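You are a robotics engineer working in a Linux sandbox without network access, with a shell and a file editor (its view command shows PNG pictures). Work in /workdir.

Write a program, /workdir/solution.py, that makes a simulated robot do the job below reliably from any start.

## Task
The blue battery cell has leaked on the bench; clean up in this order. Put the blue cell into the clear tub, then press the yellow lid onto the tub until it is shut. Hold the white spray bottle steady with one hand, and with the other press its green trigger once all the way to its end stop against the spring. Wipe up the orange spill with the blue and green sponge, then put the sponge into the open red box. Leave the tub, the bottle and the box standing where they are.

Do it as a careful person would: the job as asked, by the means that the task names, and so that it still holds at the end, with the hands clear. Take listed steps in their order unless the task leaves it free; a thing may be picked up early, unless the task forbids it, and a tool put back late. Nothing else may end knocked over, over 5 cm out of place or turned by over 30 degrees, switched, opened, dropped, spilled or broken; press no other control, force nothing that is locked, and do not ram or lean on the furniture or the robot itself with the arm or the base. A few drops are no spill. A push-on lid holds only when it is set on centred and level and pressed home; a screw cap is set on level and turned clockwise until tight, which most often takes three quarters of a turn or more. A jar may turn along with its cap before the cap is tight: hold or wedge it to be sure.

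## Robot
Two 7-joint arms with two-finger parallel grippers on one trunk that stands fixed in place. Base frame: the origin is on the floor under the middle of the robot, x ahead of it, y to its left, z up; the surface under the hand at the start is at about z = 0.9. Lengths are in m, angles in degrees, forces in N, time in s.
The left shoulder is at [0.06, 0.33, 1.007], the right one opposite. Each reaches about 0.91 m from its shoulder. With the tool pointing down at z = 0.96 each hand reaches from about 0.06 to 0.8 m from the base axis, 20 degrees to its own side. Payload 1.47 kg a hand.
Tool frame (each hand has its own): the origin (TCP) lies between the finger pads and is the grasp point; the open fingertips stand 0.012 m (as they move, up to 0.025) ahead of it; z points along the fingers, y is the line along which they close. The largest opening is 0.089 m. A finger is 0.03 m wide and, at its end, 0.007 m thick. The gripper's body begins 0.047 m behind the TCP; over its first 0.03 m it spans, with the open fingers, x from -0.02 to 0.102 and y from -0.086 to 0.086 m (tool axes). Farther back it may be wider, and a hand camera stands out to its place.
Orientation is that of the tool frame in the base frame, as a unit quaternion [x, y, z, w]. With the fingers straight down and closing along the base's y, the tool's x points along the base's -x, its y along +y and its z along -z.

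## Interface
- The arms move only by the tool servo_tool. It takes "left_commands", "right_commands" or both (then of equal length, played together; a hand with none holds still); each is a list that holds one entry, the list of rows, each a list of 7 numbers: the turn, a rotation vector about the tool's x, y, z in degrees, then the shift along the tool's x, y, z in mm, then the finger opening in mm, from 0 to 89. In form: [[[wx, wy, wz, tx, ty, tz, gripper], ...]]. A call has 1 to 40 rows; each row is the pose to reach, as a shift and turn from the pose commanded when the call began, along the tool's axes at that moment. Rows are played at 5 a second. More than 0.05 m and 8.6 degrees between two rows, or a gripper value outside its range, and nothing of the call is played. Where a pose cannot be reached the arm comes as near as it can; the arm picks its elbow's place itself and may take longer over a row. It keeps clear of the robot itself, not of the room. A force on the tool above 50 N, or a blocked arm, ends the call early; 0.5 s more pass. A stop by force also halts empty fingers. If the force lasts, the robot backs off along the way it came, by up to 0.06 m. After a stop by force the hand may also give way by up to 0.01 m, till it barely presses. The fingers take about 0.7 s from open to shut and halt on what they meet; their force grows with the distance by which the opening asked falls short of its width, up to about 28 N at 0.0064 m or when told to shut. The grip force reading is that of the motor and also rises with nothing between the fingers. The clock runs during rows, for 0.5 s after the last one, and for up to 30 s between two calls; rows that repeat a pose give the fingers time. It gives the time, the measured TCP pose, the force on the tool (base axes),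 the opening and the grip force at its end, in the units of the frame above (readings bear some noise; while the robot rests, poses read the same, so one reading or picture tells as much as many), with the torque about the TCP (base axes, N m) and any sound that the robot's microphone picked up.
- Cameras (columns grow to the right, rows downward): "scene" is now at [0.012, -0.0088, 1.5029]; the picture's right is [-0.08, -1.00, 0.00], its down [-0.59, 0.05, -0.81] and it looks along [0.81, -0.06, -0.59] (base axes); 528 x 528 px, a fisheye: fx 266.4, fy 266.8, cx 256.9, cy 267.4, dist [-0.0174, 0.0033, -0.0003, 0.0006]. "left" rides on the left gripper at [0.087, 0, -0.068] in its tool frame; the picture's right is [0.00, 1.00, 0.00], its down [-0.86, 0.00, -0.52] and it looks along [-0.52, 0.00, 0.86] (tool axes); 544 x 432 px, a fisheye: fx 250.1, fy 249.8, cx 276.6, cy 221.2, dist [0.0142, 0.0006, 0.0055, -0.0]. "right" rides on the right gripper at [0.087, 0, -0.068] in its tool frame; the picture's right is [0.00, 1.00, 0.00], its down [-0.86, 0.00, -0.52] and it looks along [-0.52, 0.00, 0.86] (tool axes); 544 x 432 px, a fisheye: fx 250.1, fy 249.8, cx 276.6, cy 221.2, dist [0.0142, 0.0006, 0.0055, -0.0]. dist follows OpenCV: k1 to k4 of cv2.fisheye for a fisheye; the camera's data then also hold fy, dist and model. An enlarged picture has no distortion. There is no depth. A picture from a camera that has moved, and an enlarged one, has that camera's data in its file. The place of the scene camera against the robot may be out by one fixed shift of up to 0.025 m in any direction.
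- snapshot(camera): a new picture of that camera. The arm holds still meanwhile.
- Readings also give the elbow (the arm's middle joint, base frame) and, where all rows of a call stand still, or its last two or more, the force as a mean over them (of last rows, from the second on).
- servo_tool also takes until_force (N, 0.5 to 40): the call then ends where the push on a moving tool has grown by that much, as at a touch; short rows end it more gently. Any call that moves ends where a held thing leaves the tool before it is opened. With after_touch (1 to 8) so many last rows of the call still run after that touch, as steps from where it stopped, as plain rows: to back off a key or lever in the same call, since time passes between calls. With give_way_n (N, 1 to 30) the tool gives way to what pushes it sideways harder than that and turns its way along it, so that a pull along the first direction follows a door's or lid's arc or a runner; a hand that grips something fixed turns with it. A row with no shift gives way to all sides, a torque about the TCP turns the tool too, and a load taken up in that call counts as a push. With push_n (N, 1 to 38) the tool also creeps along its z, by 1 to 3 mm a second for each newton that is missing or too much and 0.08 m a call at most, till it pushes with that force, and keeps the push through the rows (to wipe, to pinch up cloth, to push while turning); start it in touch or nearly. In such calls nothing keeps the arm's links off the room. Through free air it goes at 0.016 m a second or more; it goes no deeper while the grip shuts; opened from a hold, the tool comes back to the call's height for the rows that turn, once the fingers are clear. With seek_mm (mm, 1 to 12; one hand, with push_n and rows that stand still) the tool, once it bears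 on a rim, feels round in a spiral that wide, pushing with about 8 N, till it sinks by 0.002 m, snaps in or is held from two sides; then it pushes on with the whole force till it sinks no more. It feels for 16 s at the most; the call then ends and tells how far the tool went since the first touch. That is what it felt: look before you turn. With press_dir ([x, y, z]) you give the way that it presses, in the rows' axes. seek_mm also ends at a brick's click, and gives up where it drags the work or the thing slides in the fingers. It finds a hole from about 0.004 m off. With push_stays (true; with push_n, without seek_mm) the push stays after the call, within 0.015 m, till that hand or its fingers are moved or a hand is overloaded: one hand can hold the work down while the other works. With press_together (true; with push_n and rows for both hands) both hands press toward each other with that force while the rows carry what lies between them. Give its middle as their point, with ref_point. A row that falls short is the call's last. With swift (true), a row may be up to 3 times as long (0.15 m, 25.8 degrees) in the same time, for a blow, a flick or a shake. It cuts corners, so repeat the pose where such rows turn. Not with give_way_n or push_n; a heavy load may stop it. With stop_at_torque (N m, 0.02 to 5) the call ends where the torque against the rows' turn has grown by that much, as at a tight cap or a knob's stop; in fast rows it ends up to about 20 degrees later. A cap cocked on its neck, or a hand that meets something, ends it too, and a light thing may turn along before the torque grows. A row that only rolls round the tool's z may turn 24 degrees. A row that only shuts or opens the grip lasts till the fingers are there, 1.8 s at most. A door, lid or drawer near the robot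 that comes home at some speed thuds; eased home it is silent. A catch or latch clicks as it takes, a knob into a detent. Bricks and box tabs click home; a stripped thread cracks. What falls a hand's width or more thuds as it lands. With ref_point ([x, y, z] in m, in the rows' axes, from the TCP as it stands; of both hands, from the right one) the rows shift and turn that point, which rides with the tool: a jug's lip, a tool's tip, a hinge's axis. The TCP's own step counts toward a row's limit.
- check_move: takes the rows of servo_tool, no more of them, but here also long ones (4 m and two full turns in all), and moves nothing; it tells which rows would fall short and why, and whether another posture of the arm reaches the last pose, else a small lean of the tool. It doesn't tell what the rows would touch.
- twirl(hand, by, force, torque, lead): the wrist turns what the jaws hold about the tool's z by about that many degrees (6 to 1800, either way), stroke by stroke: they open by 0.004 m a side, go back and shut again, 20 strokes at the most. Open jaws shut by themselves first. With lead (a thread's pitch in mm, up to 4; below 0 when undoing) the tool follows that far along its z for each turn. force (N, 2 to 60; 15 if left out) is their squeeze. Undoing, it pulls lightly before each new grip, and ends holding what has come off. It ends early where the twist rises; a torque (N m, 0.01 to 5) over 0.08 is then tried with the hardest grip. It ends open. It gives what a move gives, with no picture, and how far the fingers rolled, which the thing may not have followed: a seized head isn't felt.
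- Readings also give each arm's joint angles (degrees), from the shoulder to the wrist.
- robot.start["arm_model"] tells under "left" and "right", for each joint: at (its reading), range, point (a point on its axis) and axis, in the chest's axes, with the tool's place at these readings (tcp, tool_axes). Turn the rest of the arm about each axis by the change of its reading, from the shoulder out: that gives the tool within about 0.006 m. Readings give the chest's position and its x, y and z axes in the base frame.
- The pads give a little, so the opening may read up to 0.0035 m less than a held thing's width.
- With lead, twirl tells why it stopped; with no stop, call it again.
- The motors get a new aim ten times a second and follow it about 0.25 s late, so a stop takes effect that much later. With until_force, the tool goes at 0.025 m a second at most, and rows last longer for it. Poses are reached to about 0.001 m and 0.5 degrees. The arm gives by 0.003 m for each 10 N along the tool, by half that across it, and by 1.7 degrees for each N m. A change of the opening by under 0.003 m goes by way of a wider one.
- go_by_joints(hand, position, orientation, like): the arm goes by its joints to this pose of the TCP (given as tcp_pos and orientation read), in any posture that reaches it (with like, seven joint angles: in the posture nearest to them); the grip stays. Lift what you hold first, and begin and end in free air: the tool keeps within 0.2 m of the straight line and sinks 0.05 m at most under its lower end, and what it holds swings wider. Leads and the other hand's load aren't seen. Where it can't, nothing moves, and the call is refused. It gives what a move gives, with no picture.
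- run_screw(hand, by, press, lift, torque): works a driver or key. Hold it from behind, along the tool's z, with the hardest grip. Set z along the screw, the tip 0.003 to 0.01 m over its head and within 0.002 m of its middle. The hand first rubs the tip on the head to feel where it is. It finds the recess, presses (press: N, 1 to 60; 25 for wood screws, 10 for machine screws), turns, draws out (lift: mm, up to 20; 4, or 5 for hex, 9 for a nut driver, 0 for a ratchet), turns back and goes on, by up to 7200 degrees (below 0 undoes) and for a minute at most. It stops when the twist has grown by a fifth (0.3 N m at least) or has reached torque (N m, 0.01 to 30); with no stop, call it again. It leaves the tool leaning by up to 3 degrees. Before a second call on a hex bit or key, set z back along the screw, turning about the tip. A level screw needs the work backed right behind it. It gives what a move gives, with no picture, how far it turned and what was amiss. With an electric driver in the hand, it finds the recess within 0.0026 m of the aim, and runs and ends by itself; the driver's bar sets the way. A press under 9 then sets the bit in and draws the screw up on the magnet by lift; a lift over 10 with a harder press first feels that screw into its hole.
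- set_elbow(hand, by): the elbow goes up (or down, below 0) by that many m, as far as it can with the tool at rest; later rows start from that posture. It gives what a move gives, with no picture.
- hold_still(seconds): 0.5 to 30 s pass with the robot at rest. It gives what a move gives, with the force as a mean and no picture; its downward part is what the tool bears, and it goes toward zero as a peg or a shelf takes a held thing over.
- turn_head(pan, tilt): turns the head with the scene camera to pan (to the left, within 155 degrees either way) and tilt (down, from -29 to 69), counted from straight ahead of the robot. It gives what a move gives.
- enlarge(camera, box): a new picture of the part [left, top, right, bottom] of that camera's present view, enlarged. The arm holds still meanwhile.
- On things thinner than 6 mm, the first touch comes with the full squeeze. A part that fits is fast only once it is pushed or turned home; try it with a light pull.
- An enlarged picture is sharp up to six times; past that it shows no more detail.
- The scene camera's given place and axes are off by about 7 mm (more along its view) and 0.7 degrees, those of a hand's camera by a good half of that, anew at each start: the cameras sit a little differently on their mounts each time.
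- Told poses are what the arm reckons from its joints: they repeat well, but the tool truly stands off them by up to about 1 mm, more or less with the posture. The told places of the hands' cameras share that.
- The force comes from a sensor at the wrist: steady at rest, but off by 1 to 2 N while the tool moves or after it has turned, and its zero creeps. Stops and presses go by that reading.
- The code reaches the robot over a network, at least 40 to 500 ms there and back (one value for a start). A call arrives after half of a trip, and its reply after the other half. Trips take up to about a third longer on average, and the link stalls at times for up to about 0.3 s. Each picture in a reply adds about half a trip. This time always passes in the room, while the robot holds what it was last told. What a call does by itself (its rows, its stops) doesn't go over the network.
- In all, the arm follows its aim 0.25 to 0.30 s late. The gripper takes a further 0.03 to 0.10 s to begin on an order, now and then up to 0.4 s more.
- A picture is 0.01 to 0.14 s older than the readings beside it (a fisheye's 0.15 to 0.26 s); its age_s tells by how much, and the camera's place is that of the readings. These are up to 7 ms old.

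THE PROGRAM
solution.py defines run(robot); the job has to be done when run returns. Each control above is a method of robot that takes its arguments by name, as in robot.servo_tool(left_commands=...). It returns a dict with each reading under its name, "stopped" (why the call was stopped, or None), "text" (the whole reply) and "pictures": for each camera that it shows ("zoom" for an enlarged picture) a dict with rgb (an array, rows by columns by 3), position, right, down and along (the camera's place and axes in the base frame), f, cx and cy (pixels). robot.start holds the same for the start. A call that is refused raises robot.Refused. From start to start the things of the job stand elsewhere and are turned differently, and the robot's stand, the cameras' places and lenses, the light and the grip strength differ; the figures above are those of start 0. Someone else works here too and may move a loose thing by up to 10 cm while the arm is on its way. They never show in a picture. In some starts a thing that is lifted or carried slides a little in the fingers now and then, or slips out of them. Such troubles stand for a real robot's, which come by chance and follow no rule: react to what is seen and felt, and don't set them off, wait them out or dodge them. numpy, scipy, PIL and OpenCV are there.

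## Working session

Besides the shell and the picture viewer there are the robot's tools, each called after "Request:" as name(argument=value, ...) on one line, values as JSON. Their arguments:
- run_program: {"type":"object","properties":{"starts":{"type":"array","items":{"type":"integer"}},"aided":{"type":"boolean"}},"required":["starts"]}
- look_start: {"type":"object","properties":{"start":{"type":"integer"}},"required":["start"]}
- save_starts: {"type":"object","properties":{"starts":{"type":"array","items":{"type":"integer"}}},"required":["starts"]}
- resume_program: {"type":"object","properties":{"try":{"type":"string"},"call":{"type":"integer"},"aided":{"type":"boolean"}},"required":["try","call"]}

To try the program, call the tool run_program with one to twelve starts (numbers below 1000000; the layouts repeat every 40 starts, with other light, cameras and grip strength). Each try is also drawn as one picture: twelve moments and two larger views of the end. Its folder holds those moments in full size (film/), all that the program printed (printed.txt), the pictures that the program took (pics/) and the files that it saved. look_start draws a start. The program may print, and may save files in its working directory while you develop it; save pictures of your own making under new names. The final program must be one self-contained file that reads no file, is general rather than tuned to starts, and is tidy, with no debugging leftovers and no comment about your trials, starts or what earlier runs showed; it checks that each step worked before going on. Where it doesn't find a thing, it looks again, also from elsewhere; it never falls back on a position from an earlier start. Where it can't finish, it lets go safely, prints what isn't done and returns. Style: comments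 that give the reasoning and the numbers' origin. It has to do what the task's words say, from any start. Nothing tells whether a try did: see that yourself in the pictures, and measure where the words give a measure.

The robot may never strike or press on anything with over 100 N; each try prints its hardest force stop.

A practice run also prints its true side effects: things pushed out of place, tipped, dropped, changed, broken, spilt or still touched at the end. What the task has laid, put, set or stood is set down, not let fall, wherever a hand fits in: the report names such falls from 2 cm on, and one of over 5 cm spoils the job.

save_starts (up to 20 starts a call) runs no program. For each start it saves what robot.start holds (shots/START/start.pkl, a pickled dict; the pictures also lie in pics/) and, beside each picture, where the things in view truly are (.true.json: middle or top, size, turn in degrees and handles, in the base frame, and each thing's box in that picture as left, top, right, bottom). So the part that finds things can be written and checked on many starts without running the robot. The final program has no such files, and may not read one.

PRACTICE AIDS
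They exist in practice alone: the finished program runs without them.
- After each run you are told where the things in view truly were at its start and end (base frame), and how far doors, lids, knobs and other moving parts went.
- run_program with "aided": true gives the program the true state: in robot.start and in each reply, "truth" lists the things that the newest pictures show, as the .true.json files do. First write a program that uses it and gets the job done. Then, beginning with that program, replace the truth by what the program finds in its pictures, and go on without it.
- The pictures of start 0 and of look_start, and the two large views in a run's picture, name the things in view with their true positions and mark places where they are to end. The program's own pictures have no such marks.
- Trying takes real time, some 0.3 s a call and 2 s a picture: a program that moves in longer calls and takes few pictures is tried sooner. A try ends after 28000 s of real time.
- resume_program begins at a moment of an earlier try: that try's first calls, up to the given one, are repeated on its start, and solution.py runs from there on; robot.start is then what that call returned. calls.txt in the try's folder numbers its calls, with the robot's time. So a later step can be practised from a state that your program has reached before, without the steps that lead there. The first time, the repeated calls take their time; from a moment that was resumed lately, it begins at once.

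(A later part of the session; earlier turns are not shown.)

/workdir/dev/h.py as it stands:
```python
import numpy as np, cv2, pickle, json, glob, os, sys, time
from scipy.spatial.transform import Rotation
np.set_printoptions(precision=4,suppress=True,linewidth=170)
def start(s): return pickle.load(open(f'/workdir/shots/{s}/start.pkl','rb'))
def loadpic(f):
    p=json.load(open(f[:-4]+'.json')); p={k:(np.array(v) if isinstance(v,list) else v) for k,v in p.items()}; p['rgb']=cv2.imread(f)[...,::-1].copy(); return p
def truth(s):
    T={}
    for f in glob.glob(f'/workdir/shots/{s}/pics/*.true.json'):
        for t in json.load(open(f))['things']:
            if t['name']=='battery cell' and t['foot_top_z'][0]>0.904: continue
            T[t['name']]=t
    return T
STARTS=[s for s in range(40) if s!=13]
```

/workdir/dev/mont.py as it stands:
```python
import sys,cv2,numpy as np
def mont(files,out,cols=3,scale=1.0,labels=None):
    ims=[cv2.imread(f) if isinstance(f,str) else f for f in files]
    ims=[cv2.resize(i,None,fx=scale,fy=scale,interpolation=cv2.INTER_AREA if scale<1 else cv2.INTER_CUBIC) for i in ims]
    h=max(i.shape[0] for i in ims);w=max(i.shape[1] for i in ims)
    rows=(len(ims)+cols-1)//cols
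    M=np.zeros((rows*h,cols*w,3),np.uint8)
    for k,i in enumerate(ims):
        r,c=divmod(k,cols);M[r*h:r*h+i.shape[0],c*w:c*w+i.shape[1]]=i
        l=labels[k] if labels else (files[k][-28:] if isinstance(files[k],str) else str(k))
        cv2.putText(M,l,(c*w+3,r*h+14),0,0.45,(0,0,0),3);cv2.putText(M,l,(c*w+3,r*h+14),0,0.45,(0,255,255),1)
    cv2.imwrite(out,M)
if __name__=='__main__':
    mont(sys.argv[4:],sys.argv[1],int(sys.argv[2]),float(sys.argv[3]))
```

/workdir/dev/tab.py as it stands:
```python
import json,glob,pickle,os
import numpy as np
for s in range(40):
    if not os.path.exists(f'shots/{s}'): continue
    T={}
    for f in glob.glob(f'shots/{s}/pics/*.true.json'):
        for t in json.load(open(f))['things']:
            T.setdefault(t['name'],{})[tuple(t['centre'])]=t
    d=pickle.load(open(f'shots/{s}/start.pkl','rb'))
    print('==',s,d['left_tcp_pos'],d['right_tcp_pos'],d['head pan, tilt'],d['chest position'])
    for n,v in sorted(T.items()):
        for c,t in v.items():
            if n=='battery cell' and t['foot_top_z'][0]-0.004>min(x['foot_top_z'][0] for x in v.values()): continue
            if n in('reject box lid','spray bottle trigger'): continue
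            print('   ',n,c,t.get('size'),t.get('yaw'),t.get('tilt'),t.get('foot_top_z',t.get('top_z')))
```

```bash
cd /workdir && python3 dev/tab.py; ls shots/1 shots/1/pics; cat shots/1/pics/*scene.true.json; cat shots/1/pics/000_scene.json
```

```text
== 0 [0.3615, 0.1506, 1.2487] [0.2885, -0.139, 1.2734] [-4.4, 35.9] [0.0, 0.0, 1.0068]
    battery cell (0.779, 0.027, 0.932) [0.018, 0.018, 0.065] -69.0 0 [0.9, 0.965]
    cleaning sponge (0.704, 0.212, 0.916) None None None 0.932
    contact arm (0.524, 0.25, 1.075) None None None None
    reject box (0.345, 0.112, 0.93) [0.15, 0.1, 0.06] -113.0 0 [0.9, 0.96]
    sample tub (0.669, -0.295, 0.941) [0.098, 0.098, 0.082] 65.0 0 [0.9, 0.982]
    spray bottle (0.821, 0.27, 1.035) [0.111, 0.058, 0.27] -99.0 0 [0.9, 1.17]
== 1 [0.3277, 0.2145, 1.2834] [0.3053, -0.0982, 1.2977] [1.2, 60.5] [-0.0, 0.0, 1.007]
    battery cell (0.43, 0.075, 0.932) [0.018, 0.018, 0.065] 102.0 0 [0.9, 0.965]
    cleaning sponge (0.555, -0.15, 0.916) None None None 0.932
    reject box (0.793, 0.108, 0.93) [0.15, 0.1, 0.06] 81.0 0 [0.9, 0.96]
    sample tub (0.614, 0.265, 0.941) [0.098, 0.098, 0.082] -109.0 0 [0.9, 0.982]
    spray bottle (0.485, -0.258, 1.035) [0.111, 0.058, 0.27] -28.0 0 [0.9, 1.17]
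    tub lid (0.42, 0.3, 0.905) [0.106, 0.106, 0.01] -90.0 0 [0.9, 0.909]
== 2 [0.2795, 0.1572, 1.2841] [0.3722, -0.1214, 1.2279] [-13.7, 46.7] [-0.0002, -0.0001, 1.007]
    battery cell (0.453, 0.161, 0.932) [0.018, 0.018, 0.065] -11.0 0 [0.9, 0.965]
    cleaning sponge (0.575, -0.115, 0.916) None None None 0.932
    contact arm (0.726, -0.2, 1.075) None None None None
    mode dial (0.66, -0.285, 0.962) None None None None
    reject box (0.899, 0.003, 0.93) [0.15, 0.1, 0.06] -43.0 0 [0.9, 0.96]
    sample tub (0.566, 0.295, 0.941) [0.098, 0.098, 0.082] -142.0 0 [0.9, 0.982]
    spray bottle (0.523, -0.303, 1.035) [0.111, 0.058, 0.27] -119.0 0 [0.9, 1.17]
    tub lid (0.37, 0.25, 0.905) [0.106, 0.106, 0.01] -90.0 0 [0.9, 0.909]
== 3 [0.2931, 0.1289, 1.2861] [0.3049, -0.0975, 1.2927] [-3.8, 58.8] [0.0001, -0.0001, 1.007]
    battery cell (0.682, 0.079, 0.932) [0.018, 0.018, 0.065] 126.0 0 [0.9, 0.965]
    cleaning sponge (0.673, -0.253, 0.916) None None None 0.932
    reject box (0.886, -0.022, 0.93) [0.15, 0.1, 0.06] 142.0 0 [0.9, 0.96]
    sample tub (0.725, 0.321, 0.941) [0.098, 0.098, 0.082] 115.0 0 [0.9, 0.982]
    spray bottle (0.603, -0.341, 1.035) [0.111, 0.058, 0.27] -2.0 0 [0.9, 1.17]
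    tub lid (0.52, 0.2, 0.905) [0.106, 0.106, 0.01] -90.0 0 [0.9, 0.909]
== 4 [0.3412, 0.1931, 1.2148] [0.3733, -0.1184, 1.2178] [-0.2, 23.4] [-0.0002, 0.0003, 1.0071]
    battery cell (0.525, 0.083, 0.932) [0.018, 0.018, 0.065] 62.0 0 [0.9, 0.965]
    cleaning sponge (0.663, 0.062, 0.916) None None None 0.932
    reject box (0.822, -0.037, 0.93) [0.15, 0.1, 0.06] 148.0 0 [0.9, 0.96]
    sample tub (0.725, 0.225, 0.941) [0.098, 0.098, 0.082] 5.0 0 [0.9, 0.982]
    spray bottle (0.543, -0.425, 1.035) [0.111, 0.058, 0.27] 73.0 0 [0.9, 1.17]
    tub lid (0.47, 0.25, 0.905) [0.106, 0.106, 0.01] -90.0 0 [0.9, 0.909]
== 5 [0.2902, 0.2632, 1.2671] [0.3917, -0.0013, 1.1731] [8.3, 40.8] [0.0001, 0.0001, 1.007]
    battery cell (0.437, 0.22, 0.932) [0.018, 0.018, 0.065] 27.0 0 [0.9, 0.965]
    cleaning sponge (0.607, 0.118, 0.916) None None None 0.932
    contact arm (0.776, -0.15, 1.075) None None None None
    mode dial (0.71, -0.235, 0.962) None None None None
    reject box (0.814, 0.129, 0.93) [0.15, 0.1, 0.06] 86.0 0 [0.9, 0.96]
    sample tub (0.646, 0.462, 0.941) [0.098, 0.098, 0.082] 141.0 0 [0.9, 0.982]
    spray bottle (0.373, -0.206, 1.035) [0.111, 0.058, 0.27] -168.0 0 [0.9, 1.17]
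    tub lid (0.42, 0.3, 0.905) [0.106, 0.106, 0.01] -90.0 0 [0.9, 0.909]
== 6 [0.319, -0.0334, 1.1735] [0.3216, -0.4231, 1.2753] [-23.2, 47.3] [-0.0001, 0.0003, 1.007]
    battery cell (0.245, -0.347, 0.932) [0.018, 0.018, 0.065] -35.0 0 [0.9, 0.965]
    cleaning sponge (0.668, -0.517, 0.916) None None None 0.932
    contact arm (0.513, -0.725, 1.075) None None None None
    reject box (0.595, -0.424, 0.93) [0.15, 0.1, 0.06] -138.0 0 [0.9, 0.96]
    sample tub (0.74, -0.201, 0.941) [0.098, 0.098, 0.082] 72.0 0 [0.9, 0.982]
    spray bottle (0.224, -0.632, 1.035) [0.111, 0.058, 0.27] 118.0 0 [0.9, 1.17]
    tub lid (0.58, -0.155, 0.905) [0.106, 0.106, 0.01] -135.0 0 [0.9, 0.909]
== 7 [0.2605, 0.2925, 1.2237] [0.3916, 0.0076, 1.1732] [52.2, 42.9] [0.0002, 0.0001, 1.0072]
    battery cell (0.271, 0.394, 0.932) [0.018, 0.018, 0.065] -22.0 0 [0.9, 0.965]
    cleaning sponge (0.349, 0.368, 0.916) None None None 0.932
    reject box (0.534, 0.581, 0.93) [0.15, 0.1, 0.06] 116.0 0 [0.9, 0.96]
    sample tub (0.25, 0.868, 0.941) [0.098, 0.098, 0.082] -36.0 0 [0.9, 0.982]
    spray bottle (0.657, 0.296, 1.035) [0.111, 0.058, 0.27] 60.0 0 [0.9, 1.17]
    tub lid (0.156, 0.58, 0.905) [0.106, 0.106, 0.01] -45.0 0 [0.9, 0.909]
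== 8 [0.2452, 0.2065, 1.2812] [0.3203, -0.0015, 1.1952] [21.9, 58.8] [-0.0, 0.0, 1.007]
    battery cell (0.445, 0.086, 0.932) [0.018, 0.018, 0.065] -87.0 0 [0.9, 0.965]
    cleaning sponge (0.745, 0.007, 0.916) None None None 0.932
    reject box (0.642, 0.136, 0.93) [0.15, 0.1, 0.06] 168.0 0 [0.9, 0.96]
    sample tub (0.613, 0.464, 0.941) [0.098, 0.098, 0.082] 158.0 0 [0.9, 0.982]
    spray bottle (0.448, -0.14, 1.035) [0.111, 0.058, 0.27] 37.0 0 [0.9, 1.17]
== 9 [0.3087, 0.2414, 1.2024] [0.3105, -0.0816, 1.2715] [-12.3, 44.5] [-0.0001, 0.0003, 1.0068]
    battery cell (0.548, 0.186, 0.932) [0.018, 0.018, 0.065] -174.0 0 [0.9, 0.965]
    cleaning sponge (0.468, -0.184, 0.916) None None None 0.932
    reject box (0.693, 0.072, 0.93) [0.15, 0.1, 0.06] -170.0 0 [0.9, 0.96]
    sample tub (0.665, 0.376, 0.941) [0.098, 0.098, 0.082] 125.0 0 [0.9, 0.982]
    spray bottle (0.521, -0.428, 1.035) [0.111, 0.058, 0.27] -14.0 0 [0.9, 1.17]
    tub lid (0.47, 0.25, 0.905) [0.106, 0.106, 0.01] -90.0 0 [0.9, 0.909]
== 10 [0.3374, 0.1984, 1.233] [0.3748, -0.1128, 1.225] [-12.8, 63.6] [-0.0001, -0.0, 1.0071]
    analyser power switch (0.652, -0.303, 0.956) None None None None
    battery cell (0.283, 0.093, 0.932) [0.018, 0.018, 0.065] -169.0 0 [0.9, 0.965]
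    cell analyser (0.635, -0.22, 0.961) [0.22, 0.15, 0.123] -90.0 0 [0.9, 1.022]
    cleaning sponge (0.391, -0.215, 0.916) None None None 0.932
    contact arm (0.676, -0.15, 1.075) None None None None
    mode dial (0.61, -0.235, 0.962) None None None None
    reject box (0.775, 0.094, 0.93) [0.15, 0.1, 0.06] -98.0 0 [0.9, 0.96]
    sample tub (0.497, 0.123, 0.941) [0.098, 0.098, 0.082] -118.0 0 [0.9, 0.982]
    spray bottle (0.263, -0.001, 1.035) [0.111, 0.058, 0.27] -154.0 0 [0.9, 1.17]
    start button (0.6, -0.303, 0.955) None None None None
    tub lid (0.32, 0.3, 0.905) [0.106, 0.106, 0.01] -90.0 0 [0.9, 0.909]
== 11 [0.2928, 0.1292, 1.2737] [0.3077, -0.0893, 1.2908] [3.1, 34.4] [0.0, 0.0, 1.0069]
    battery cell (0.526, 0.086, 0.932) [0.018, 0.018, 0.065] 13.0 0 [0.9, 0.965]
    cleaning sponge (0.63, 0.075, 0.916) None None None 0.932
    reject box (0.906, -0.022, 0.93) [0.15, 0.1, 0.06] -88.0 0 [0.9, 0.96]
    sample tub (0.729, 0.196, 0.941) [0.098, 0.098, 0.082] -172.0 0 [0.9, 0.982]
    spray bottle (0.476, -0.338, 1.035) [0.111, 0.058, 0.27] -22.0 0 [0.9, 1.17]
    tub lid (0.47, 0.25, 0.905) [0.106, 0.106, 0.01] -90.0 0 [0.9, 0.909]
== 12 [0.2872, 0.2654, 1.2503] [0.4112, -0.5224, 1.1729] [12.9, 65.2] [-0.0001, 0.0, 1.0071]
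    battery cell (0.655, -0.031, 0.932) [0.018, 0.018, 0.065] -129.0 0 [0.9, 0.965]
    bench scale (0.73, -0.49, 0.909) [0.17, 0.22, 0.018] -90.0 0 [0.9, 0.918]
    bench scale tare button (0.644, -0.545, 0.919) None None None None
    cleaning sponge (0.644, 0.054, 0.916) None None None 0.932
    reject box (0.832, -0.073, 0.93) [0.15, 0.1, 0.06] 163.0 0 [0.9, 0.96]
    sample tub (0.563, 0.439, 0.941) [0.098, 0.098, 0.082] 130.0 0 [0.9, 0.982]
    spray bottle (0.394, -0.125, 1.035) [0.111, 0.058, 0.27] -70.0 0 [0.9, 1.17]
    start button (0.75, -0.353, 0.955) None None None None
    tub lid (0.47, 0.25, 0.905) [0.106, 0.106, 0.01] -90.0 0 [0.9, 0.909]
== 14 [0.3412, 0.1922, 1.1971] [0.3182, -0.0363, 1.1737] [-4.4, 22.3] [0.0, -0.0001, 1.0069]
    battery cell (0.617, 0.179, 0.932) [0.018, 0.018, 0.065] -66.0 0 [0.9, 0.965]
    cleaning sponge (0.636, -0.241, 0.916) None None None 0.932
    reject box (0.789, -0.005, 0.93) [0.15, 0.1, 0.06] -178.0 0 [0.9, 0.96]
    sample tub (0.548, 0.417, 0.941) [0.098, 0.098, 0.082] -123.0 0 [0.9, 0.982]
    spray bottle (0.493, -0.35, 1.035) [0.111, 0.058, 0.27] -28.0 0 [0.9, 1.17]
    tub lid (0.47, 0.25, 0.905) [0.106, 0.106, 0.01] -90.0 0 [0.9, 0.909]
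== 15 [0.3474, 0.1792, 1.234] [0.3716, -0.124, 1.2109] [-23.2, 20.6] [0.0001, 0.0002, 1.007]
    battery cell (0.488, -0.018, 0.932) [0.018, 0.018, 0.065] -39.0 0 [0.9, 0.965]
    cleaning sponge (0.608, 0.058, 0.916) None None None 0.932
    reject box (0.782, -0.052, 0.93) [0.15, 0.1, 0.06] 2.0 0 [0.9, 0.96]
    sample tub (0.681, 0.201, 0.941) [0.098, 0.098, 0.082] -112.0 0 [0.9, 0.982]
    spray bottle (0.586, -0.376, 1.035) [0.111, 0.058, 0.27] -101.0 0 [0.9, 1.17]
    tub lid (0.47, 0.2, 0.905) [0.106, 0.106, 0.01] -90.0 0 [0.9, 0.909]
== 16 [0.3212, 0.2238, 1.2291] [0.3105, -0.0789, 1.2797] [-4.0, 26.8] [0.0001, -0.0001, 1.0069]
    battery cell (0.445, 0.104, 0.932) [0.018, 0.018, 0.065] -138.0 0 [0.9, 0.965]
    cleaning sponge (0.578, -0.221, 0.916) None None None 0.932
    reject box (0.615, 0.098, 0.93) [0.15, 0.1, 0.06] 171.0 0 [0.9, 0.96]
    sample tub (0.579, 0.361, 0.941) [0.098, 0.098, 0.082] 116.0 0 [0.9, 0.982]
    spray bottle (0.383, -0.348, 1.035) [0.111, 0.058, 0.27] 165.0 0 [0.9, 1.17]
    tub lid (0.42, 0.25, 0.905) [0.106, 0.106, 0.01] -90.0 0 [0.9, 0.909]
== 17 [0.3508, 0.1748, 1.2619] [0.3845, -0.0758, 1.2111] [-12.1, 32.9] [0.0001, 0.0001, 1.0069]
    battery cell (0.363, 0.168, 0.932) [0.018, 0.018, 0.065] 134.0 0 [0.9, 0.965]
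    cleaning sponge (0.626, -0.26, 0.916) None None None 0.932
    reject box (0.825, 0.069, 0.93) [0.15, 0.1, 0.06] 91.0 0 [0.9, 0.96]
    sample tub (0.655, 0.215, 0.941) [0.098, 0.098, 0.082] -104.0 0 [0.9, 0.982]
    spray bottle (0.404, -0.345, 1.035) [0.111, 0.058, 0.27] 49.0 0 [0.9, 1.17]
    tub lid (0.47, 0.3, 0.905) [0.106, 0.106, 0.01] -90.0 0 [0.9, 0.909]
== 18 [0.3044, 0.2469, 1.2523] [0.3203, -0.0024, 1.2338] [-5.0, 57.1] [-0.0, -0.0, 1.0069]
    battery cell (0.541, 0.127, 0.932) [0.018, 0.018, 0.065] 76.0 0 [0.9, 0.965]
    cleaning sponge (0.649, 0.165, 0.916) None None None 0.932
    reject box (0.937, 0.127, 0.93) [0.15, 0.1, 0.06] -141.0 0 [0.9, 0.96]
    sample tub (0.614, 0.512, 0.941) [0.098, 0.098, 0.082] -6.0 0 [0.9, 0.982]
    spray bottle (0.6, -0.222, 1.035) [0.111, 0.058, 0.27] 75.0 0 [0.9, 1.17]
    tub lid (0.47, 0.3, 0.905) [0.106, 0.106, 0.01] -90.0 0 [0.9, 0.909]
== 19 [0.3765, 0.2694, 1.2248] [0.3878, -0.0557, 1.2476] [-10.0, 39.3] [-0.0002, -0.0, 1.0069]
    battery cell (0.406, -0.032, 0.932) [0.018, 0.018, 0.065] 92.0 0 [0.9, 0.965]
    cleaning sponge (0.776, -0.043, 0.916) None None None 0.932
    reject box (0.695, 0.185, 0.93) [0.15, 0.1, 0.06] -82.0 0 [0.9, 0.96]
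    sample tub (0.685, 0.425, 0.941) [0.098, 0.098, 0.082] -109.0 0 [0.9, 0.982]
    spray bottle (0.604, -0.258, 1.035) [0.111, 0.058, 0.27] 64.0 0 [0.9, 1.17]
    tub lid (0.47, 0.25, 0.905) [0.106, 0.106, 0.01] -90.0 0 [0.9, 0.909]
== 20 [0.3338, 0.2062, 1.235] [0.3859, -0.067, 1.1961] [-22.6, 56.0] [0.0001, -0.0, 1.0069]
    battery cell (0.558, 0.06, 0.932) [0.018, 0.018, 0.065] -171.0 0 [0.9, 0.965]
    cleaning sponge (0.648, 0.057, 0.916) None None None 0.932
    reject box (0.909, -0.051, 0.93) [0.15, 0.1, 0.06] -125.0 0 [0.9, 0.96]
    sample tub (0.599, 0.273, 0.941) [0.098, 0.098, 0.082] 18.0 0 [0.9, 0.982]
    spray bottle (0.553, -0.326, 1.035) [0.111, 0.058, 0.27] 178.0 0 [0.9, 1.17]
    tub lid (0.47, 0.25, 0.905) [0.106, 0.106, 0.01] -90.0 0 [0.9, 0.909]
== 21 [0.3157, 0.053, 1.2699] [0.3224, -0.2225, 1.2881] [-9.2, 53.9] [0.0001, -0.0001, 1.0072]
    battery cell (0.637, -0.054, 0.932) [0.018, 0.018, 0.065] 98.0 0 [0.9, 0.965]
    cleaning sponge (0.599, 0.1, 0.916) None None None 0.932
    contact arm (0.474, 0.2, 1.075) None None None None
    reject box (0.294, 0.036, 0.93) [0.15, 0.1, 0.06] -29.0 0 [0.9, 0.96]
    sample tub (0.815, -0.433, 0.941) [0.098, 0.098, 0.082] 54.0 0 [0.9, 0.982]
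    spray bottle (0.733, 0.191, 1.035) [0.111, 0.058, 0.27] 178.0 0 [0.9, 1.17]
== 22 [0.2724, 0.1689, 1.2975] [0.3798, -0.0951, 1.2311] [3.4, 23.0] [-0.0003, 0.0, 1.0071]
    battery cell (0.638, 0.06, 0.932) [0.018, 0.018, 0.065] 117.0 0 [0.9, 0.965]
    cleaning sponge (0.643, -0.203, 0.916) None None None 0.932
    reject box (0.826, 0.061, 0.93) [0.15, 0.1, 0.06] 2.0 0 [0.9, 0.96]
    sample tub (0.633, 0.436, 0.941) [0.098, 0.098, 0.082] 4.0 0 [0.9, 0.982]
    spray bottle (0.508, -0.19, 1.035) [0.111, 0.058, 0.27] -31.0 0 [0.9, 1.17]
    tub lid (0.47, 0.25, 0.905) [0.106, 0.106, 0.01] -90.0 0 [0.9, 0.909]
== 23 [0.3126, 0.2365, 1.1951] [0.3916, -0.0224, 1.174] [-3.0, 65.9] [-0.0, 0.0002, 1.007]
    analyser power switch (0.652, -0.303, 0.956) None None None None
    battery cell (0.257, 0.17, 0.932) [0.018, 0.018, 0.065] -130.0 0 [0.9, 0.965]
    cell analyser (0.635, -0.22, 0.961) [0.22, 0.15, 0.123] -90.0 0 [0.9, 1.022]
    cleaning sponge (0.61, 0.077, 0.916) None None None 0.932
    contact arm (0.676, -0.15, 1.075) None None None None
    mode dial (0.61, -0.235, 0.962) None None None None
    reject box (0.825, 0.106, 0.93) [0.15, 0.1, 0.06] -81.0 0 [0.9, 0.96]
    sample tub (0.459, 0.182, 0.941) [0.098, 0.098, 0.082] 114.0 0 [0.9, 0.982]
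    spray bottle (0.269, -0.151, 1.035) [0.111, 0.058, 0.27] -41.0 0 [0.9, 1.17]
    start button (0.6, -0.303, 0.955) None None None None
    tub lid (0.32, 0.3, 0.905) [0.106, 0.106, 0.01] -90.0 0 [0.9, 0.909]
== 24 [0.321, 0.2243, 1.261] [0.3194, -0.0248, 1.1731] [-9.0, 56.6] [0.0, 0.0001, 1.0071]
    battery cell (0.378, -0.006, 0.932) [0.018, 0.018, 0.065] -57.0 0 [0.9, 0.965]
    cleaning sponge (0.641, -0.111, 0.916) None None None 0.932
    reject box (0.749, 0.107, 0.93) [0.15, 0.1, 0.06] -25.0 0 [0.9, 0.96]
    sample tub (0.627, 0.508, 0.941) [0.098, 0.098, 0.082] -82.0 0 [0.9, 0.982]
    spray bottle (0.482, -0.361, 1.035) [0.111, 0.058, 0.27] -163.0 0 [0.9, 1.17]
    tub lid (0.47, 0.3, 0.905) [0.106, 0.106, 0.01] -90.0 0 [0.9, 0.909]
== 25 [0.3774, 0.1022, 1.1731] [0.2896, -0.1373, 1.2764] [-14.3, 33.4] [0.0, -0.0001, 1.007]
    battery cell (0.379, 0.07, 0.932) [0.018, 0.018, 0.065] -27.0 0 [0.9, 0.965]
    cleaning sponge (0.593, -0.257, 0.916) None None None 0.932
    reject box (0.872, -0.049, 0.93) [0.15, 0.1, 0.06] 60.0 0 [0.9, 0.96]
    sample tub (0.56, 0.083, 0.941) [0.098, 0.098, 0.082] -147.0 0 [0.9, 0.982]
    spray bottle (0.337, -0.457, 1.035) [0.111, 0.058, 0.27] -78.0 0 [0.9, 1.17]
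    tub lid (0.42, 0.2, 0.905) [0.106, 0.106, 0.01] -90.0 0 [0.9, 0.909]
== 26 [0.3279, 0.2143, 1.2669] [0.3181, -0.0389, 1.2455] [-15.4, 32.4] [0.0001, -0.0002, 1.007]
    battery cell (0.6, 0.108, 0.932) [0.018, 0.018, 0.065] 179.0 0 [0.9, 0.965]
    cleaning sponge (0.575, -0.255, 0.916) None None None 0.932
    reject box (0.798, -0.022, 0.93) [0.15, 0.1, 0.06] -135.0 0 [0.9, 0.96]
    sample tub (0.61, 0.335, 0.941) [0.098, 0.098, 0.082] 76.0 0 [0.9, 0.982]
    spray bottle (0.384, -0.102, 1.035) [0.111, 0.058, 0.27] 83.0 0 [0.9, 1.17]
    tub lid (0.42, 0.25, 0.905) [0.106, 0.106, 0.01] -90.0 0 [0.9, 0.909]
== 27 [0.3137, 0.2346, 1.2177] [0.318, -0.0396, 1.173] [0.1, 43.0] [-0.0, 0.0001, 1.0068]
    battery cell (0.579, 0.077, 0.932) [0.018, 0.018, 0.065] 113.0 0 [0.9, 0.965]
    cleaning sponge (0.634, -0.275, 0.916) None None None 0.932
    reject box (0.832, 0.016, 0.93) [0.15, 0.1, 0.06] -117.0 0 [0.9, 0.96]
    sample tub (0.729, 0.375, 0.941) [0.098, 0.098, 0.082] 120.0 0 [0.9, 0.982]
    spray bottle (0.509, -0.216, 1.035) [0.111, 0.058, 0.27] 152.0 0 [0.9, 1.17]
    tub lid (0.47, 0.3, 0.905) [0.106, 0.106, 0.01] -90.0 0 [0.9, 0.909]
== 28 [0.3343, 0.2037, 1.2467] [0.3155, -0.0551, 1.2373] [4.7, 32.4] [0.0002, -0.0001, 1.0072]
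    battery cell (0.57, 0.129, 0.932) [0.018, 0.018, 0.065] 150.0 0 [0.9, 0.965]
    cleaning sponge (0.549, -0.282, 0.916) None None None 0.932
    reject box (0.912, 0.096, 0.93) [0.15, 0.1, 0.06] 3.0 0 [0.9, 0.96]
    sample tub (0.583, 0.343, 0.941) [0.098, 0.098, 0.082] 58.0 0 [0.9, 0.982]
    spray bottle (0.427, -0.38, 1.035) [0.111, 0.058, 0.27] 76.0 0 [0.9, 1.17]
    tub lid (0.37, 0.25, 0.905) [0.106, 0.106, 0.01] -90.0 0 [0.9, 0.909]
== 29 [0.3157, 0.2317, 1.2415] [0.3873, -0.0559, 1.2551] [7.5, 23.4] [-0.0, -0.0, 1.007]
    battery cell (0.429, 0.06, 0.932) [0.018, 0.018, 0.065] 157.0 0 [0.9, 0.965]
    cleaning sponge (0.584, -0.234, 0.916) None None None 0.932
    contact arm (0.776, -0.15, 1.075) None None None None
    reject box (0.669, 0.077, 0.93) [0.15, 0.1, 0.06] 123.0 0 [0.9, 0.96]
    sample tub (0.546, 0.322, 0.941) [0.098, 0.098, 0.082] 6.0 0 [0.9, 0.982]
    spray bottle (0.454, -0.232, 1.035) [0.111, 0.058, 0.27] 90.0 0 [0.9, 1.17]
    tub lid (0.42, 0.3, 0.905) [0.106, 0.106, 0.01] -90.0 0 [0.9, 0.909]
== 30 [0.3037, 0.2474, 1.2196] [0.3918, -0.0075, 1.1729] [-8.4, 50.2] [-0.0002, 0.0001, 1.007]
    analyser power switch (0.652, -0.203, 0.956) None None None None
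    battery cell (0.44, 0.193, 0.932) [0.018, 0.018, 0.065] 15.0 0 [0.9, 0.965]
    cell analyser (0.635, -0.12, 0.961) [0.22, 0.15, 0.123] -90.0 0 [0.9, 1.022]
    cleaning sponge (0.488, -0.043, 0.916) None None None 0.932
    contact arm (0.676, -0.05, 1.075) None None None None
    mode dial (0.61, -0.135, 0.962) None None None None
    reject box (0.813, 0.097, 0.93) [0.15, 0.1, 0.06] -159.0 0 [0.9, 0.96]
    sample tub (0.514, 0.363, 0.941) [0.098, 0.098, 0.082] 150.0 0 [0.9, 0.982]
    spray bottle (0.254, -0.152, 1.035) [0.111, 0.058, 0.27] 149.0 0 [0.9, 1.17]
    start button (0.6, -0.203, 0.955) None None None None
    tub lid (0.32, 0.4, 0.905) [0.106, 0.106, 0.01] -90.0 0 [0.9, 0.909]
== 31 [0.2855, 0.1444, 1.3018] [0.3087, -0.087, 1.2631] [-20.7, 34.9] [0.0001, -0.0001, 1.0069]
    battery cell (0.522, -0.002, 0.932) [0.018, 0.018, 0.065] 10.0 0 [0.9, 0.965]
    cleaning sponge (0.828, -0.035, 0.916) None None None 0.932
    reject box (0.831, 0.117, 0.93) [0.15, 0.1, 0.06] 50.0 0 [0.9, 0.96]
    sample tub (0.759, 0.296, 0.941) [0.098, 0.098, 0.082] -169.0 0 [0.9, 0.982]
    spray bottle (0.64, -0.256, 1.035) [0.111, 0.058, 0.27] 47.0 0 [0.9, 1.17]
== 32 [0.3189, 0.227, 1.286] [0.3798, -0.0964, 1.2077] [16.5, 49.6] [-0.0001, -0.0, 1.007]
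    battery cell (0.432, -0.009, 0.932) [0.018, 0.018, 0.065] 104.0 0 [0.9, 0.965]
    cleaning sponge (0.549, 0.113, 0.916) None None None 0.932
    reject box (0.871, 0.029, 0.93) [0.15, 0.1, 0.06] -73.0 0 [0.9, 0.96]
    sample tub (0.717, 0.323, 0.941) [0.098, 0.098, 0.082] 150.0 0 [0.9, 0.982]
    spray bottle (0.484, -0.14, 1.035) [0.111, 0.058, 0.27] 6.0 0 [0.9, 1.17]
    tub lid (0.47, 0.3, 0.905) [0.106, 0.106, 0.01] -90.0 0 [0.9, 0.909]
== 33 [0.2987, 0.1163, 1.2773] [0.3333, -0.2057, 1.2332] [0.9, 35.2] [0.0001, -0.0, 1.007]
    battery cell (0.373, -0.017, 0.932) [0.018, 0.018, 0.065] 106.0 0 [0.9, 0.965]
    cleaning sponge (0.615, -0.33, 0.916) None None None 0.932
    reject box (0.804, 0.006, 0.93) [0.15, 0.1, 0.06] 30.0 0 [0.9, 0.96]
    sample tub (0.567, 0.037, 0.941) [0.098, 0.098, 0.082] 18.0 0 [0.9, 0.982]
    spray bottle (0.457, -0.208, 1.035) [0.111, 0.058, 0.27] 143.0 0 [0.9, 1.17]
    tub lid (0.47, 0.2, 0.905) [0.106, 0.106, 0.01] -90.0 0 [0.9, 0.909]
== 34 [0.3784, 0.1009, 1.2202] [0.2957, -0.2564, 1.2057] [0.9, 44.9] [-0.0002, -0.0001, 1.0069]
    battery cell (0.515, -0.324, 0.932) [0.018, 0.018, 0.065] -68.0 0 [0.9, 0.965]
    cleaning sponge (0.444, -0.179, 0.916) None None None 0.932
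    contact arm (0.676, -0.45, 1.075) None None None None
    reject box (0.844, -0.227, 0.93) [0.15, 0.1, 0.06] 130.0 0 [0.9, 0.96]
    sample tub (0.41, 0.184, 0.941) [0.098, 0.098, 0.082] -46.0 0 [0.9, 0.982]
    spray bottle (0.368, -0.422, 1.035) [0.111, 0.058, 0.27] 91.0 0 [0.9, 1.17]
    tub lid (0.32, 0.0, 0.905) [0.106, 0.106, 0.01] -90.0 0 [0.9, 0.909]
== 35 [0.3336, 0.2062, 1.2462] [0.3187, -0.0299, 1.2061] [8.0, 52.9] [-0.0001, -0.0001, 1.0069]
    battery cell (0.697, 0.129, 0.932) [0.018, 0.018, 0.065] 105.0 0 [0.9, 0.965]
    cleaning sponge (0.675, -0.065, 0.916) None None None 0.932
    reject box (0.56, 0.15, 0.93) [0.15, 0.1, 0.06] 173.0 0 [0.9, 0.96]
    sample tub (0.67, 0.293, 0.941) [0.098, 0.098, 0.082] 121.0 0 [0.9, 0.982]
    spray bottle (0.561, -0.237, 1.035) [0.111, 0.058, 0.27] 70.0 0 [0.9, 1.17]
    tub lid (0.47, 0.3, 0.905) [0.106, 0.106, 0.01] -90.0 0 [0.9, 0.909]
== 36 [0.3447, 0.1877, 1.236] [0.3785, -0.1007, 1.1732] [-18.8, 35.7] [0.0001, 0.0001, 1.0071]
    battery cell (0.461, -0.016, 0.932) [0.018, 0.018, 0.065] 161.0 0 [0.9, 0.965]
    cleaning sponge (0.596, -0.26, 0.916) None None None 0.932
    contact arm (0.776, -0.25, 1.075) None None None None
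    reject box (0.858, -0.086, 0.93) [0.15, 0.1, 0.06] 64.0 0 [0.9, 0.96]
    sample tub (0.602, 0.374, 0.941) [0.098, 0.098, 0.082] -125.0 0 [0.9, 0.982]
    spray bottle (0.387, -0.495, 1.035) [0.111, 0.058, 0.27] 79.0 0 [0.9, 1.17]
    tub lid (0.42, 0.2, 0.905) [0.106, 0.106, 0.01] -90.0 0 [0.9, 0.909]
== 37 [0.3177, 0.2287, 1.2056] [0.3857, -0.0687, 1.1734] [12.1, 36.4] [0.0, -0.0, 1.0069]
    battery cell (0.525, 0.111, 0.932) [0.018, 0.018, 0.065] 24.0 0 [0.9, 0.965]
    cleaning sponge (0.709, -0.045, 0.916) None None None 0.932
    contact arm (0.776, -0.2, 1.075) None None None None
    mode dial (0.71, -0.285, 0.962) None None None None
    reject box (0.748, 0.103, 0.93) [0.15, 0.1, 0.06] 153.0 0 [0.9, 0.96]
    sample tub (0.589, 0.421, 0.941) [0.098, 0.098, 0.082] -113.0 0 [0.9, 0.982]
    spray bottle (0.473, -0.331, 1.035) [0.111, 0.058, 0.27] 30.0 0 [0.9, 1.17]
    tub lid (0.42, 0.25, 0.905) [0.106, 0.106, 0.01] -90.0 0 [0.9, 0.909]
== 38 [0.2941, 0.127, 1.2656] [0.3062, -0.0936, 1.2564] [2.3, 21.7] [-0.0, -0.0001, 1.007]
    battery cell (0.557, 0.119, 0.932) [0.018, 0.018, 0.065] -40.0 0 [0.9, 0.965]
    cleaning sponge (0.756, -0.176, 0.916) None None None 0.932
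    reject box (0.9, -0.08, 0.93) [0.15, 0.1, 0.06] 48.0 0 [0.9, 0.96]
    sample tub (0.481, 0.307, 0.941) [0.098, 0.098, 0.082] 107.0 0 [0.9, 0.982]
    spray bottle (0.555, -0.362, 1.035) [0.111, 0.058, 0.27] -166.0 0 [0.9, 1.17]
    tub lid (0.42, 0.1, 0.905) [0.106, 0.106, 0.01] -90.0 0 [0.9, 0.909]
== 39 [0.3565, 0.1626, 1.2463] [0.3527, -0.1713, 1.2124] [-25.9, 36.7] [-0.0001, -0.0001, 1.007]
    battery cell (0.521, -0.146, 0.932) [0.018, 0.018, 0.065] 71.0 0 [0.9, 0.965]
    cleaning sponge (0.734, -0.044, 0.916) None None None 0.932
    reject box (0.869, -0.056, 0.93) [0.15, 0.1, 0.06] -97.0 0 [0.9, 0.96]
    sample tub (0.743, 0.191, 0.941) [0.098, 0.098, 0.082] -151.0 0 [0.9, 0.982]
    spray bottle (0.491, -0.323, 1.035) [0.111, 0.058, 0.27] 126.0 0 [0.9, 1.17]
    tub lid (0.52, 0.25, 0.905) [0.106, 0.106, 0.01] -90.0 0 [0.9, 0.909]
shots/1:
pics
start.pkl

shots/1/pics:
000_left.json
000_left.png
000_left.true.json
000_right.json
000_right.png
000_right.true.json
000_scene.json
000_scene.png
000_scene.true.json
{"time_s": 0.0, "things": [{"name": "battery cell", "centre": [0.43, 0.075, 0.932], "size": [0.018, 0.018, 0.065], "yaw": 102.0, "tilt": 0, "foot_top_z": [0.9, 0.965], "box": [235, 200, 243, 222]}, {"name": "sample tub", "centre": [0.614, 0.265, 0.941], "size": [0.098, 0.098, 0.082], "yaw": -109.0, "tilt": 0, "foot_top_z": [0.9, 0.982], "box": [162, 147, 199, 188]}, {"name": "spray bottle", "centre": [0.485, -0.258, 1.035], "size": [0.111, 0.058, 0.27], "yaw": -28.0, "tilt": 0, "foot_top_z": [0.9, 1.17], "box": [337, 123, 399, 223]}, {"name": "spray bottle trigger", "centre": [0.452, -0.241, 1.125], "handles": [[0.446, -0.238, 1.12]], "moves": "turns", "axis": [-0.46, -0.89, 0.0], "pivot": [0.456, -0.243, 1.148], "now": -0.0, "shut_open": [0.0, 20.0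], "box": [368, 147, 382, 165]}, {"name": "cleaning sponge", "centre": [0.555, -0.15, 0.916], "corners": [[0.601, -0.178, 0.903], [0.598, -0.118, 0.903], [0.509, -0.122, 0.929], [0.512, -0.182, 0.903]], "top_z": 0.932, "box": [303, 172, 331, 202]}, {"name": "reject box", "centre": [0.793, 0.108, 0.93], "size": [0.15, 0.1, 0.06], "yaw": 81.0, "tilt": 0, "foot_top_z": [0.9, 0.96], "box": [210, 126, 259, 155]}, {"name": "tub lid", "centre": [0.42, 0.3, 0.905], "size": [0.106, 0.106, 0.01], "yaw": -90.0, "tilt": 0, "foot_top_z": [0.9, 0.909], "box": [141, 207, 178, 239]}]}{"position": [-0.0197, 0.0017, 1.4601], "right": [0.0211, -0.9998, 0.0], "down": [-0.8704, -0.0184, -0.4921], "along": [0.4919, 0.0104, -0.8706], "f": 266.4, "cx": 256.9, "cy": 267.4, "fy": 266.8, "dist": [-0.0174, 0.0033, -0.0003, 0.0006], "model": "fisheye", "age_s": 0.238}
```

```bash
cd /workdir && python3 dev/mont.py dev/m.png 4 0.9 $(for s in 1 3 8 10 12 18 20 21 23 24 6 7; do echo shots/$s/pics/000_scene.png; done)
```

```text
(no output)
```

View /workdir/dev/m.png

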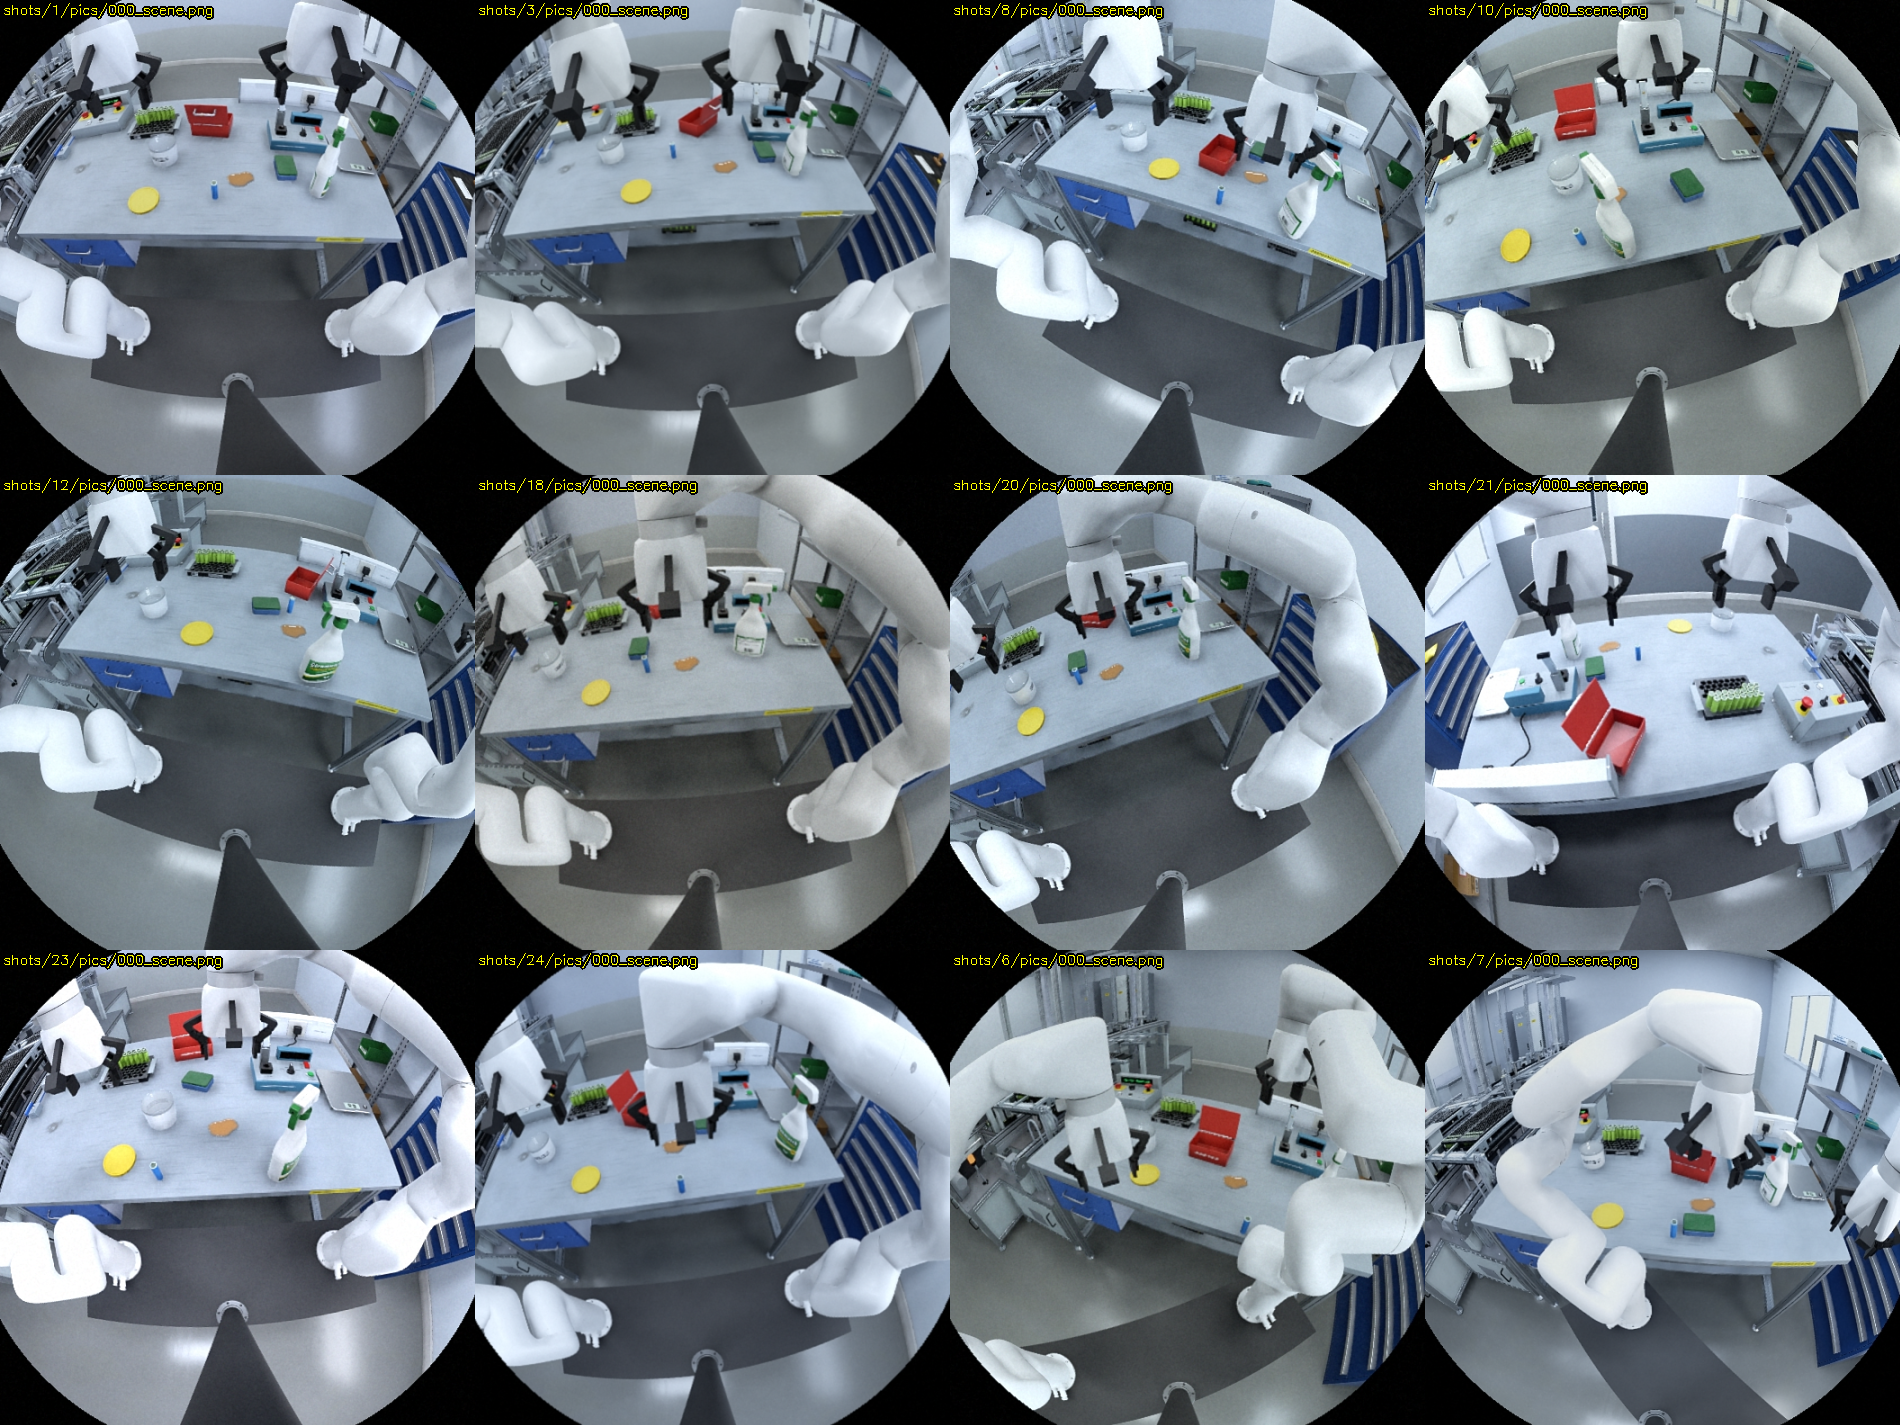

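```bash
cd /workdir && cat > dev/t.py <<'E'
from h import *
for s in STARTS:
    T=truth(s)
    if 'reject box lid' in T and s<12: print(s,T['reject box']['centre'],T['reject box']['yaw'],{k:v for k,v in T['reject box lid'].items() if k not in('box','name')})
print({T['reject box lid']['now'] for T in map(truth,STARTS) if 'reject box lid' in T})
E
cd dev && python3 t.py; ls ../runs; ls ../runs/003_start1/pics | tr '\n' ' '; cat ../runs/005*/printed.txt | grep travel
```

```text
0 [0.345, 0.112, 0.93] -113.0 {'centre': [0.409, 0.084, 1.015], 'handles': [[0.439, 0.071, 1.035]], 'moves': 'turns', 'axis': [0.4, 0.92, 0.0], 'pivot': [0.394, 0.091, 0.962], 'now': 105.0, 'shut_open': [0.0, 105.0]}
5 [0.814, 0.129, 0.93] 86.0 {'centre': [0.744, 0.134, 1.015], 'handles': [[0.712, 0.136, 1.035]], 'moves': 'turns', 'axis': [-0.07, -1.0, 0.0], 'pivot': [0.761, 0.132, 0.962], 'now': 105.0, 'shut_open': [0.0, 105.0]}
6 [0.595, -0.424, 0.93] -138.0 {'centre': [0.643, -0.476, 1.015], 'handles': [[0.664, -0.5, 1.035]], 'moves': 'turns', 'axis': [0.74, 0.67, 0.0], 'pivot': [0.631, -0.463, 0.962], 'now': 105.0, 'shut_open': [0.0, 105.0]}
7 [0.534, 0.581, 0.93] 116.0 {'centre': [0.471, 0.55, 1.015], 'handles': [[0.442, 0.535, 1.035]], 'moves': 'turns', 'axis': [0.44, -0.9, 0.0], 'pivot': [0.486, 0.557, 0.962], 'now': 105.0, 'shut_open': [0.0, 105.0]}
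8 [0.642, 0.136, 0.93] 168.0 {'centre': [0.628, 0.067, 1.015], 'handles': [[0.621, 0.036, 1.035]], 'moves': 'turns', 'axis': [0.98, -0.2, 0.0], 'pivot': [0.631, 0.084, 0.962], 'now': 105.0, 'shut_open': [0.0, 105.0]}
{105.0}
003_start1
004_start1
005_start3
006_start1
007_start1
008_start1
008_start20
009_start34
009_start9
000_left.json 000_left.png 000_right.json 000_right.png 000_scene.json 000_scene.png 002_left.json 002_left.png 003_zoom.json 003_zoom.png 005_left.json 005_left.png 007_zoom.json 007_zoom.png 009_left.json 009_left.png 010_zoom.json 010_zoom.png 015_right.json 015_right.png 016_zoom.json 016_zoom.png 019_scene.json 019_scene.png 020_zoom.json 020_zoom.png 021_zoom.json 021_zoom.png 
```

```bash
cd /workdir && grep -h travel runs/008*/printed.txt | cut -c1-150; python3 dev/mont.py dev/m.png 3 1.1 shots/0/pics/000_left.png shots/21/pics/000_left.png shots/35/pics/000_left.png shots/5/pics/000_right.png shots/8/pics/000_left.png shots/10/pics/000_left.png
```

```text
   travel -0.1 F -0.5 holder [-0.8 -0.2 -0.6] [ 0.498  -0.2646  1.1553]
   travel 2.1 F -0.5 holder [-0.8 -0.3 -0.6] [ 0.498  -0.2646  1.1553]
   travel 2.9 F 3.7 holder [ 1.5 -2.1 -0.4] [ 0.4983 -0.2651  1.1553]
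   travel 4.9 F 5.0 holder [ 3.3 -3.3 -0.7] [ 0.4987 -0.2656  1.1553]
   travel 7.0 F 6.0 holder [ 3.6 -3.5 -0.4] [ 0.4988 -0.2657  1.1552]
   travel 9.0 F 6.7 holder [ 4.5 -3.9 -0.6] [ 0.4992 -0.266   1.1552]
   travel 11.3 F 7.4 holder [ 5.3 -4.4 -0.5] [ 0.4993 -0.2664  1.1551]
   travel 13.6 F 8.2 holder [ 6.3 -4.9 -0.4] [ 0.4997 -0.2669  1.1551]
   travel 15.8 F 8.5 holder [ 6.7 -5.5 -0.4] [ 0.5    -0.2673  1.1551]
   travel 18.0 F 9.4 holder [ 7.6 -5.7 -0.3] [ 0.5003 -0.2675  1.155 ]
   travel 19.8 F 10.8 holder [ 8.6 -6.3 -0.4] [ 0.5006 -0.2683  1.155 ]
   travel 21.4 F 12.2 holder [ 9.9 -7.6 -0.7] [ 0.5016 -0.2696  1.1553]
   travel 22.4 F 15.6 holder [12.6 -9.2 -0.5] [ 0.5017 -0.2707  1.1551]
   travel 23.8 F 17.8 holder [ 14.3 -10.9  -0.4] [ 0.5025 -0.272   1.1554]
```

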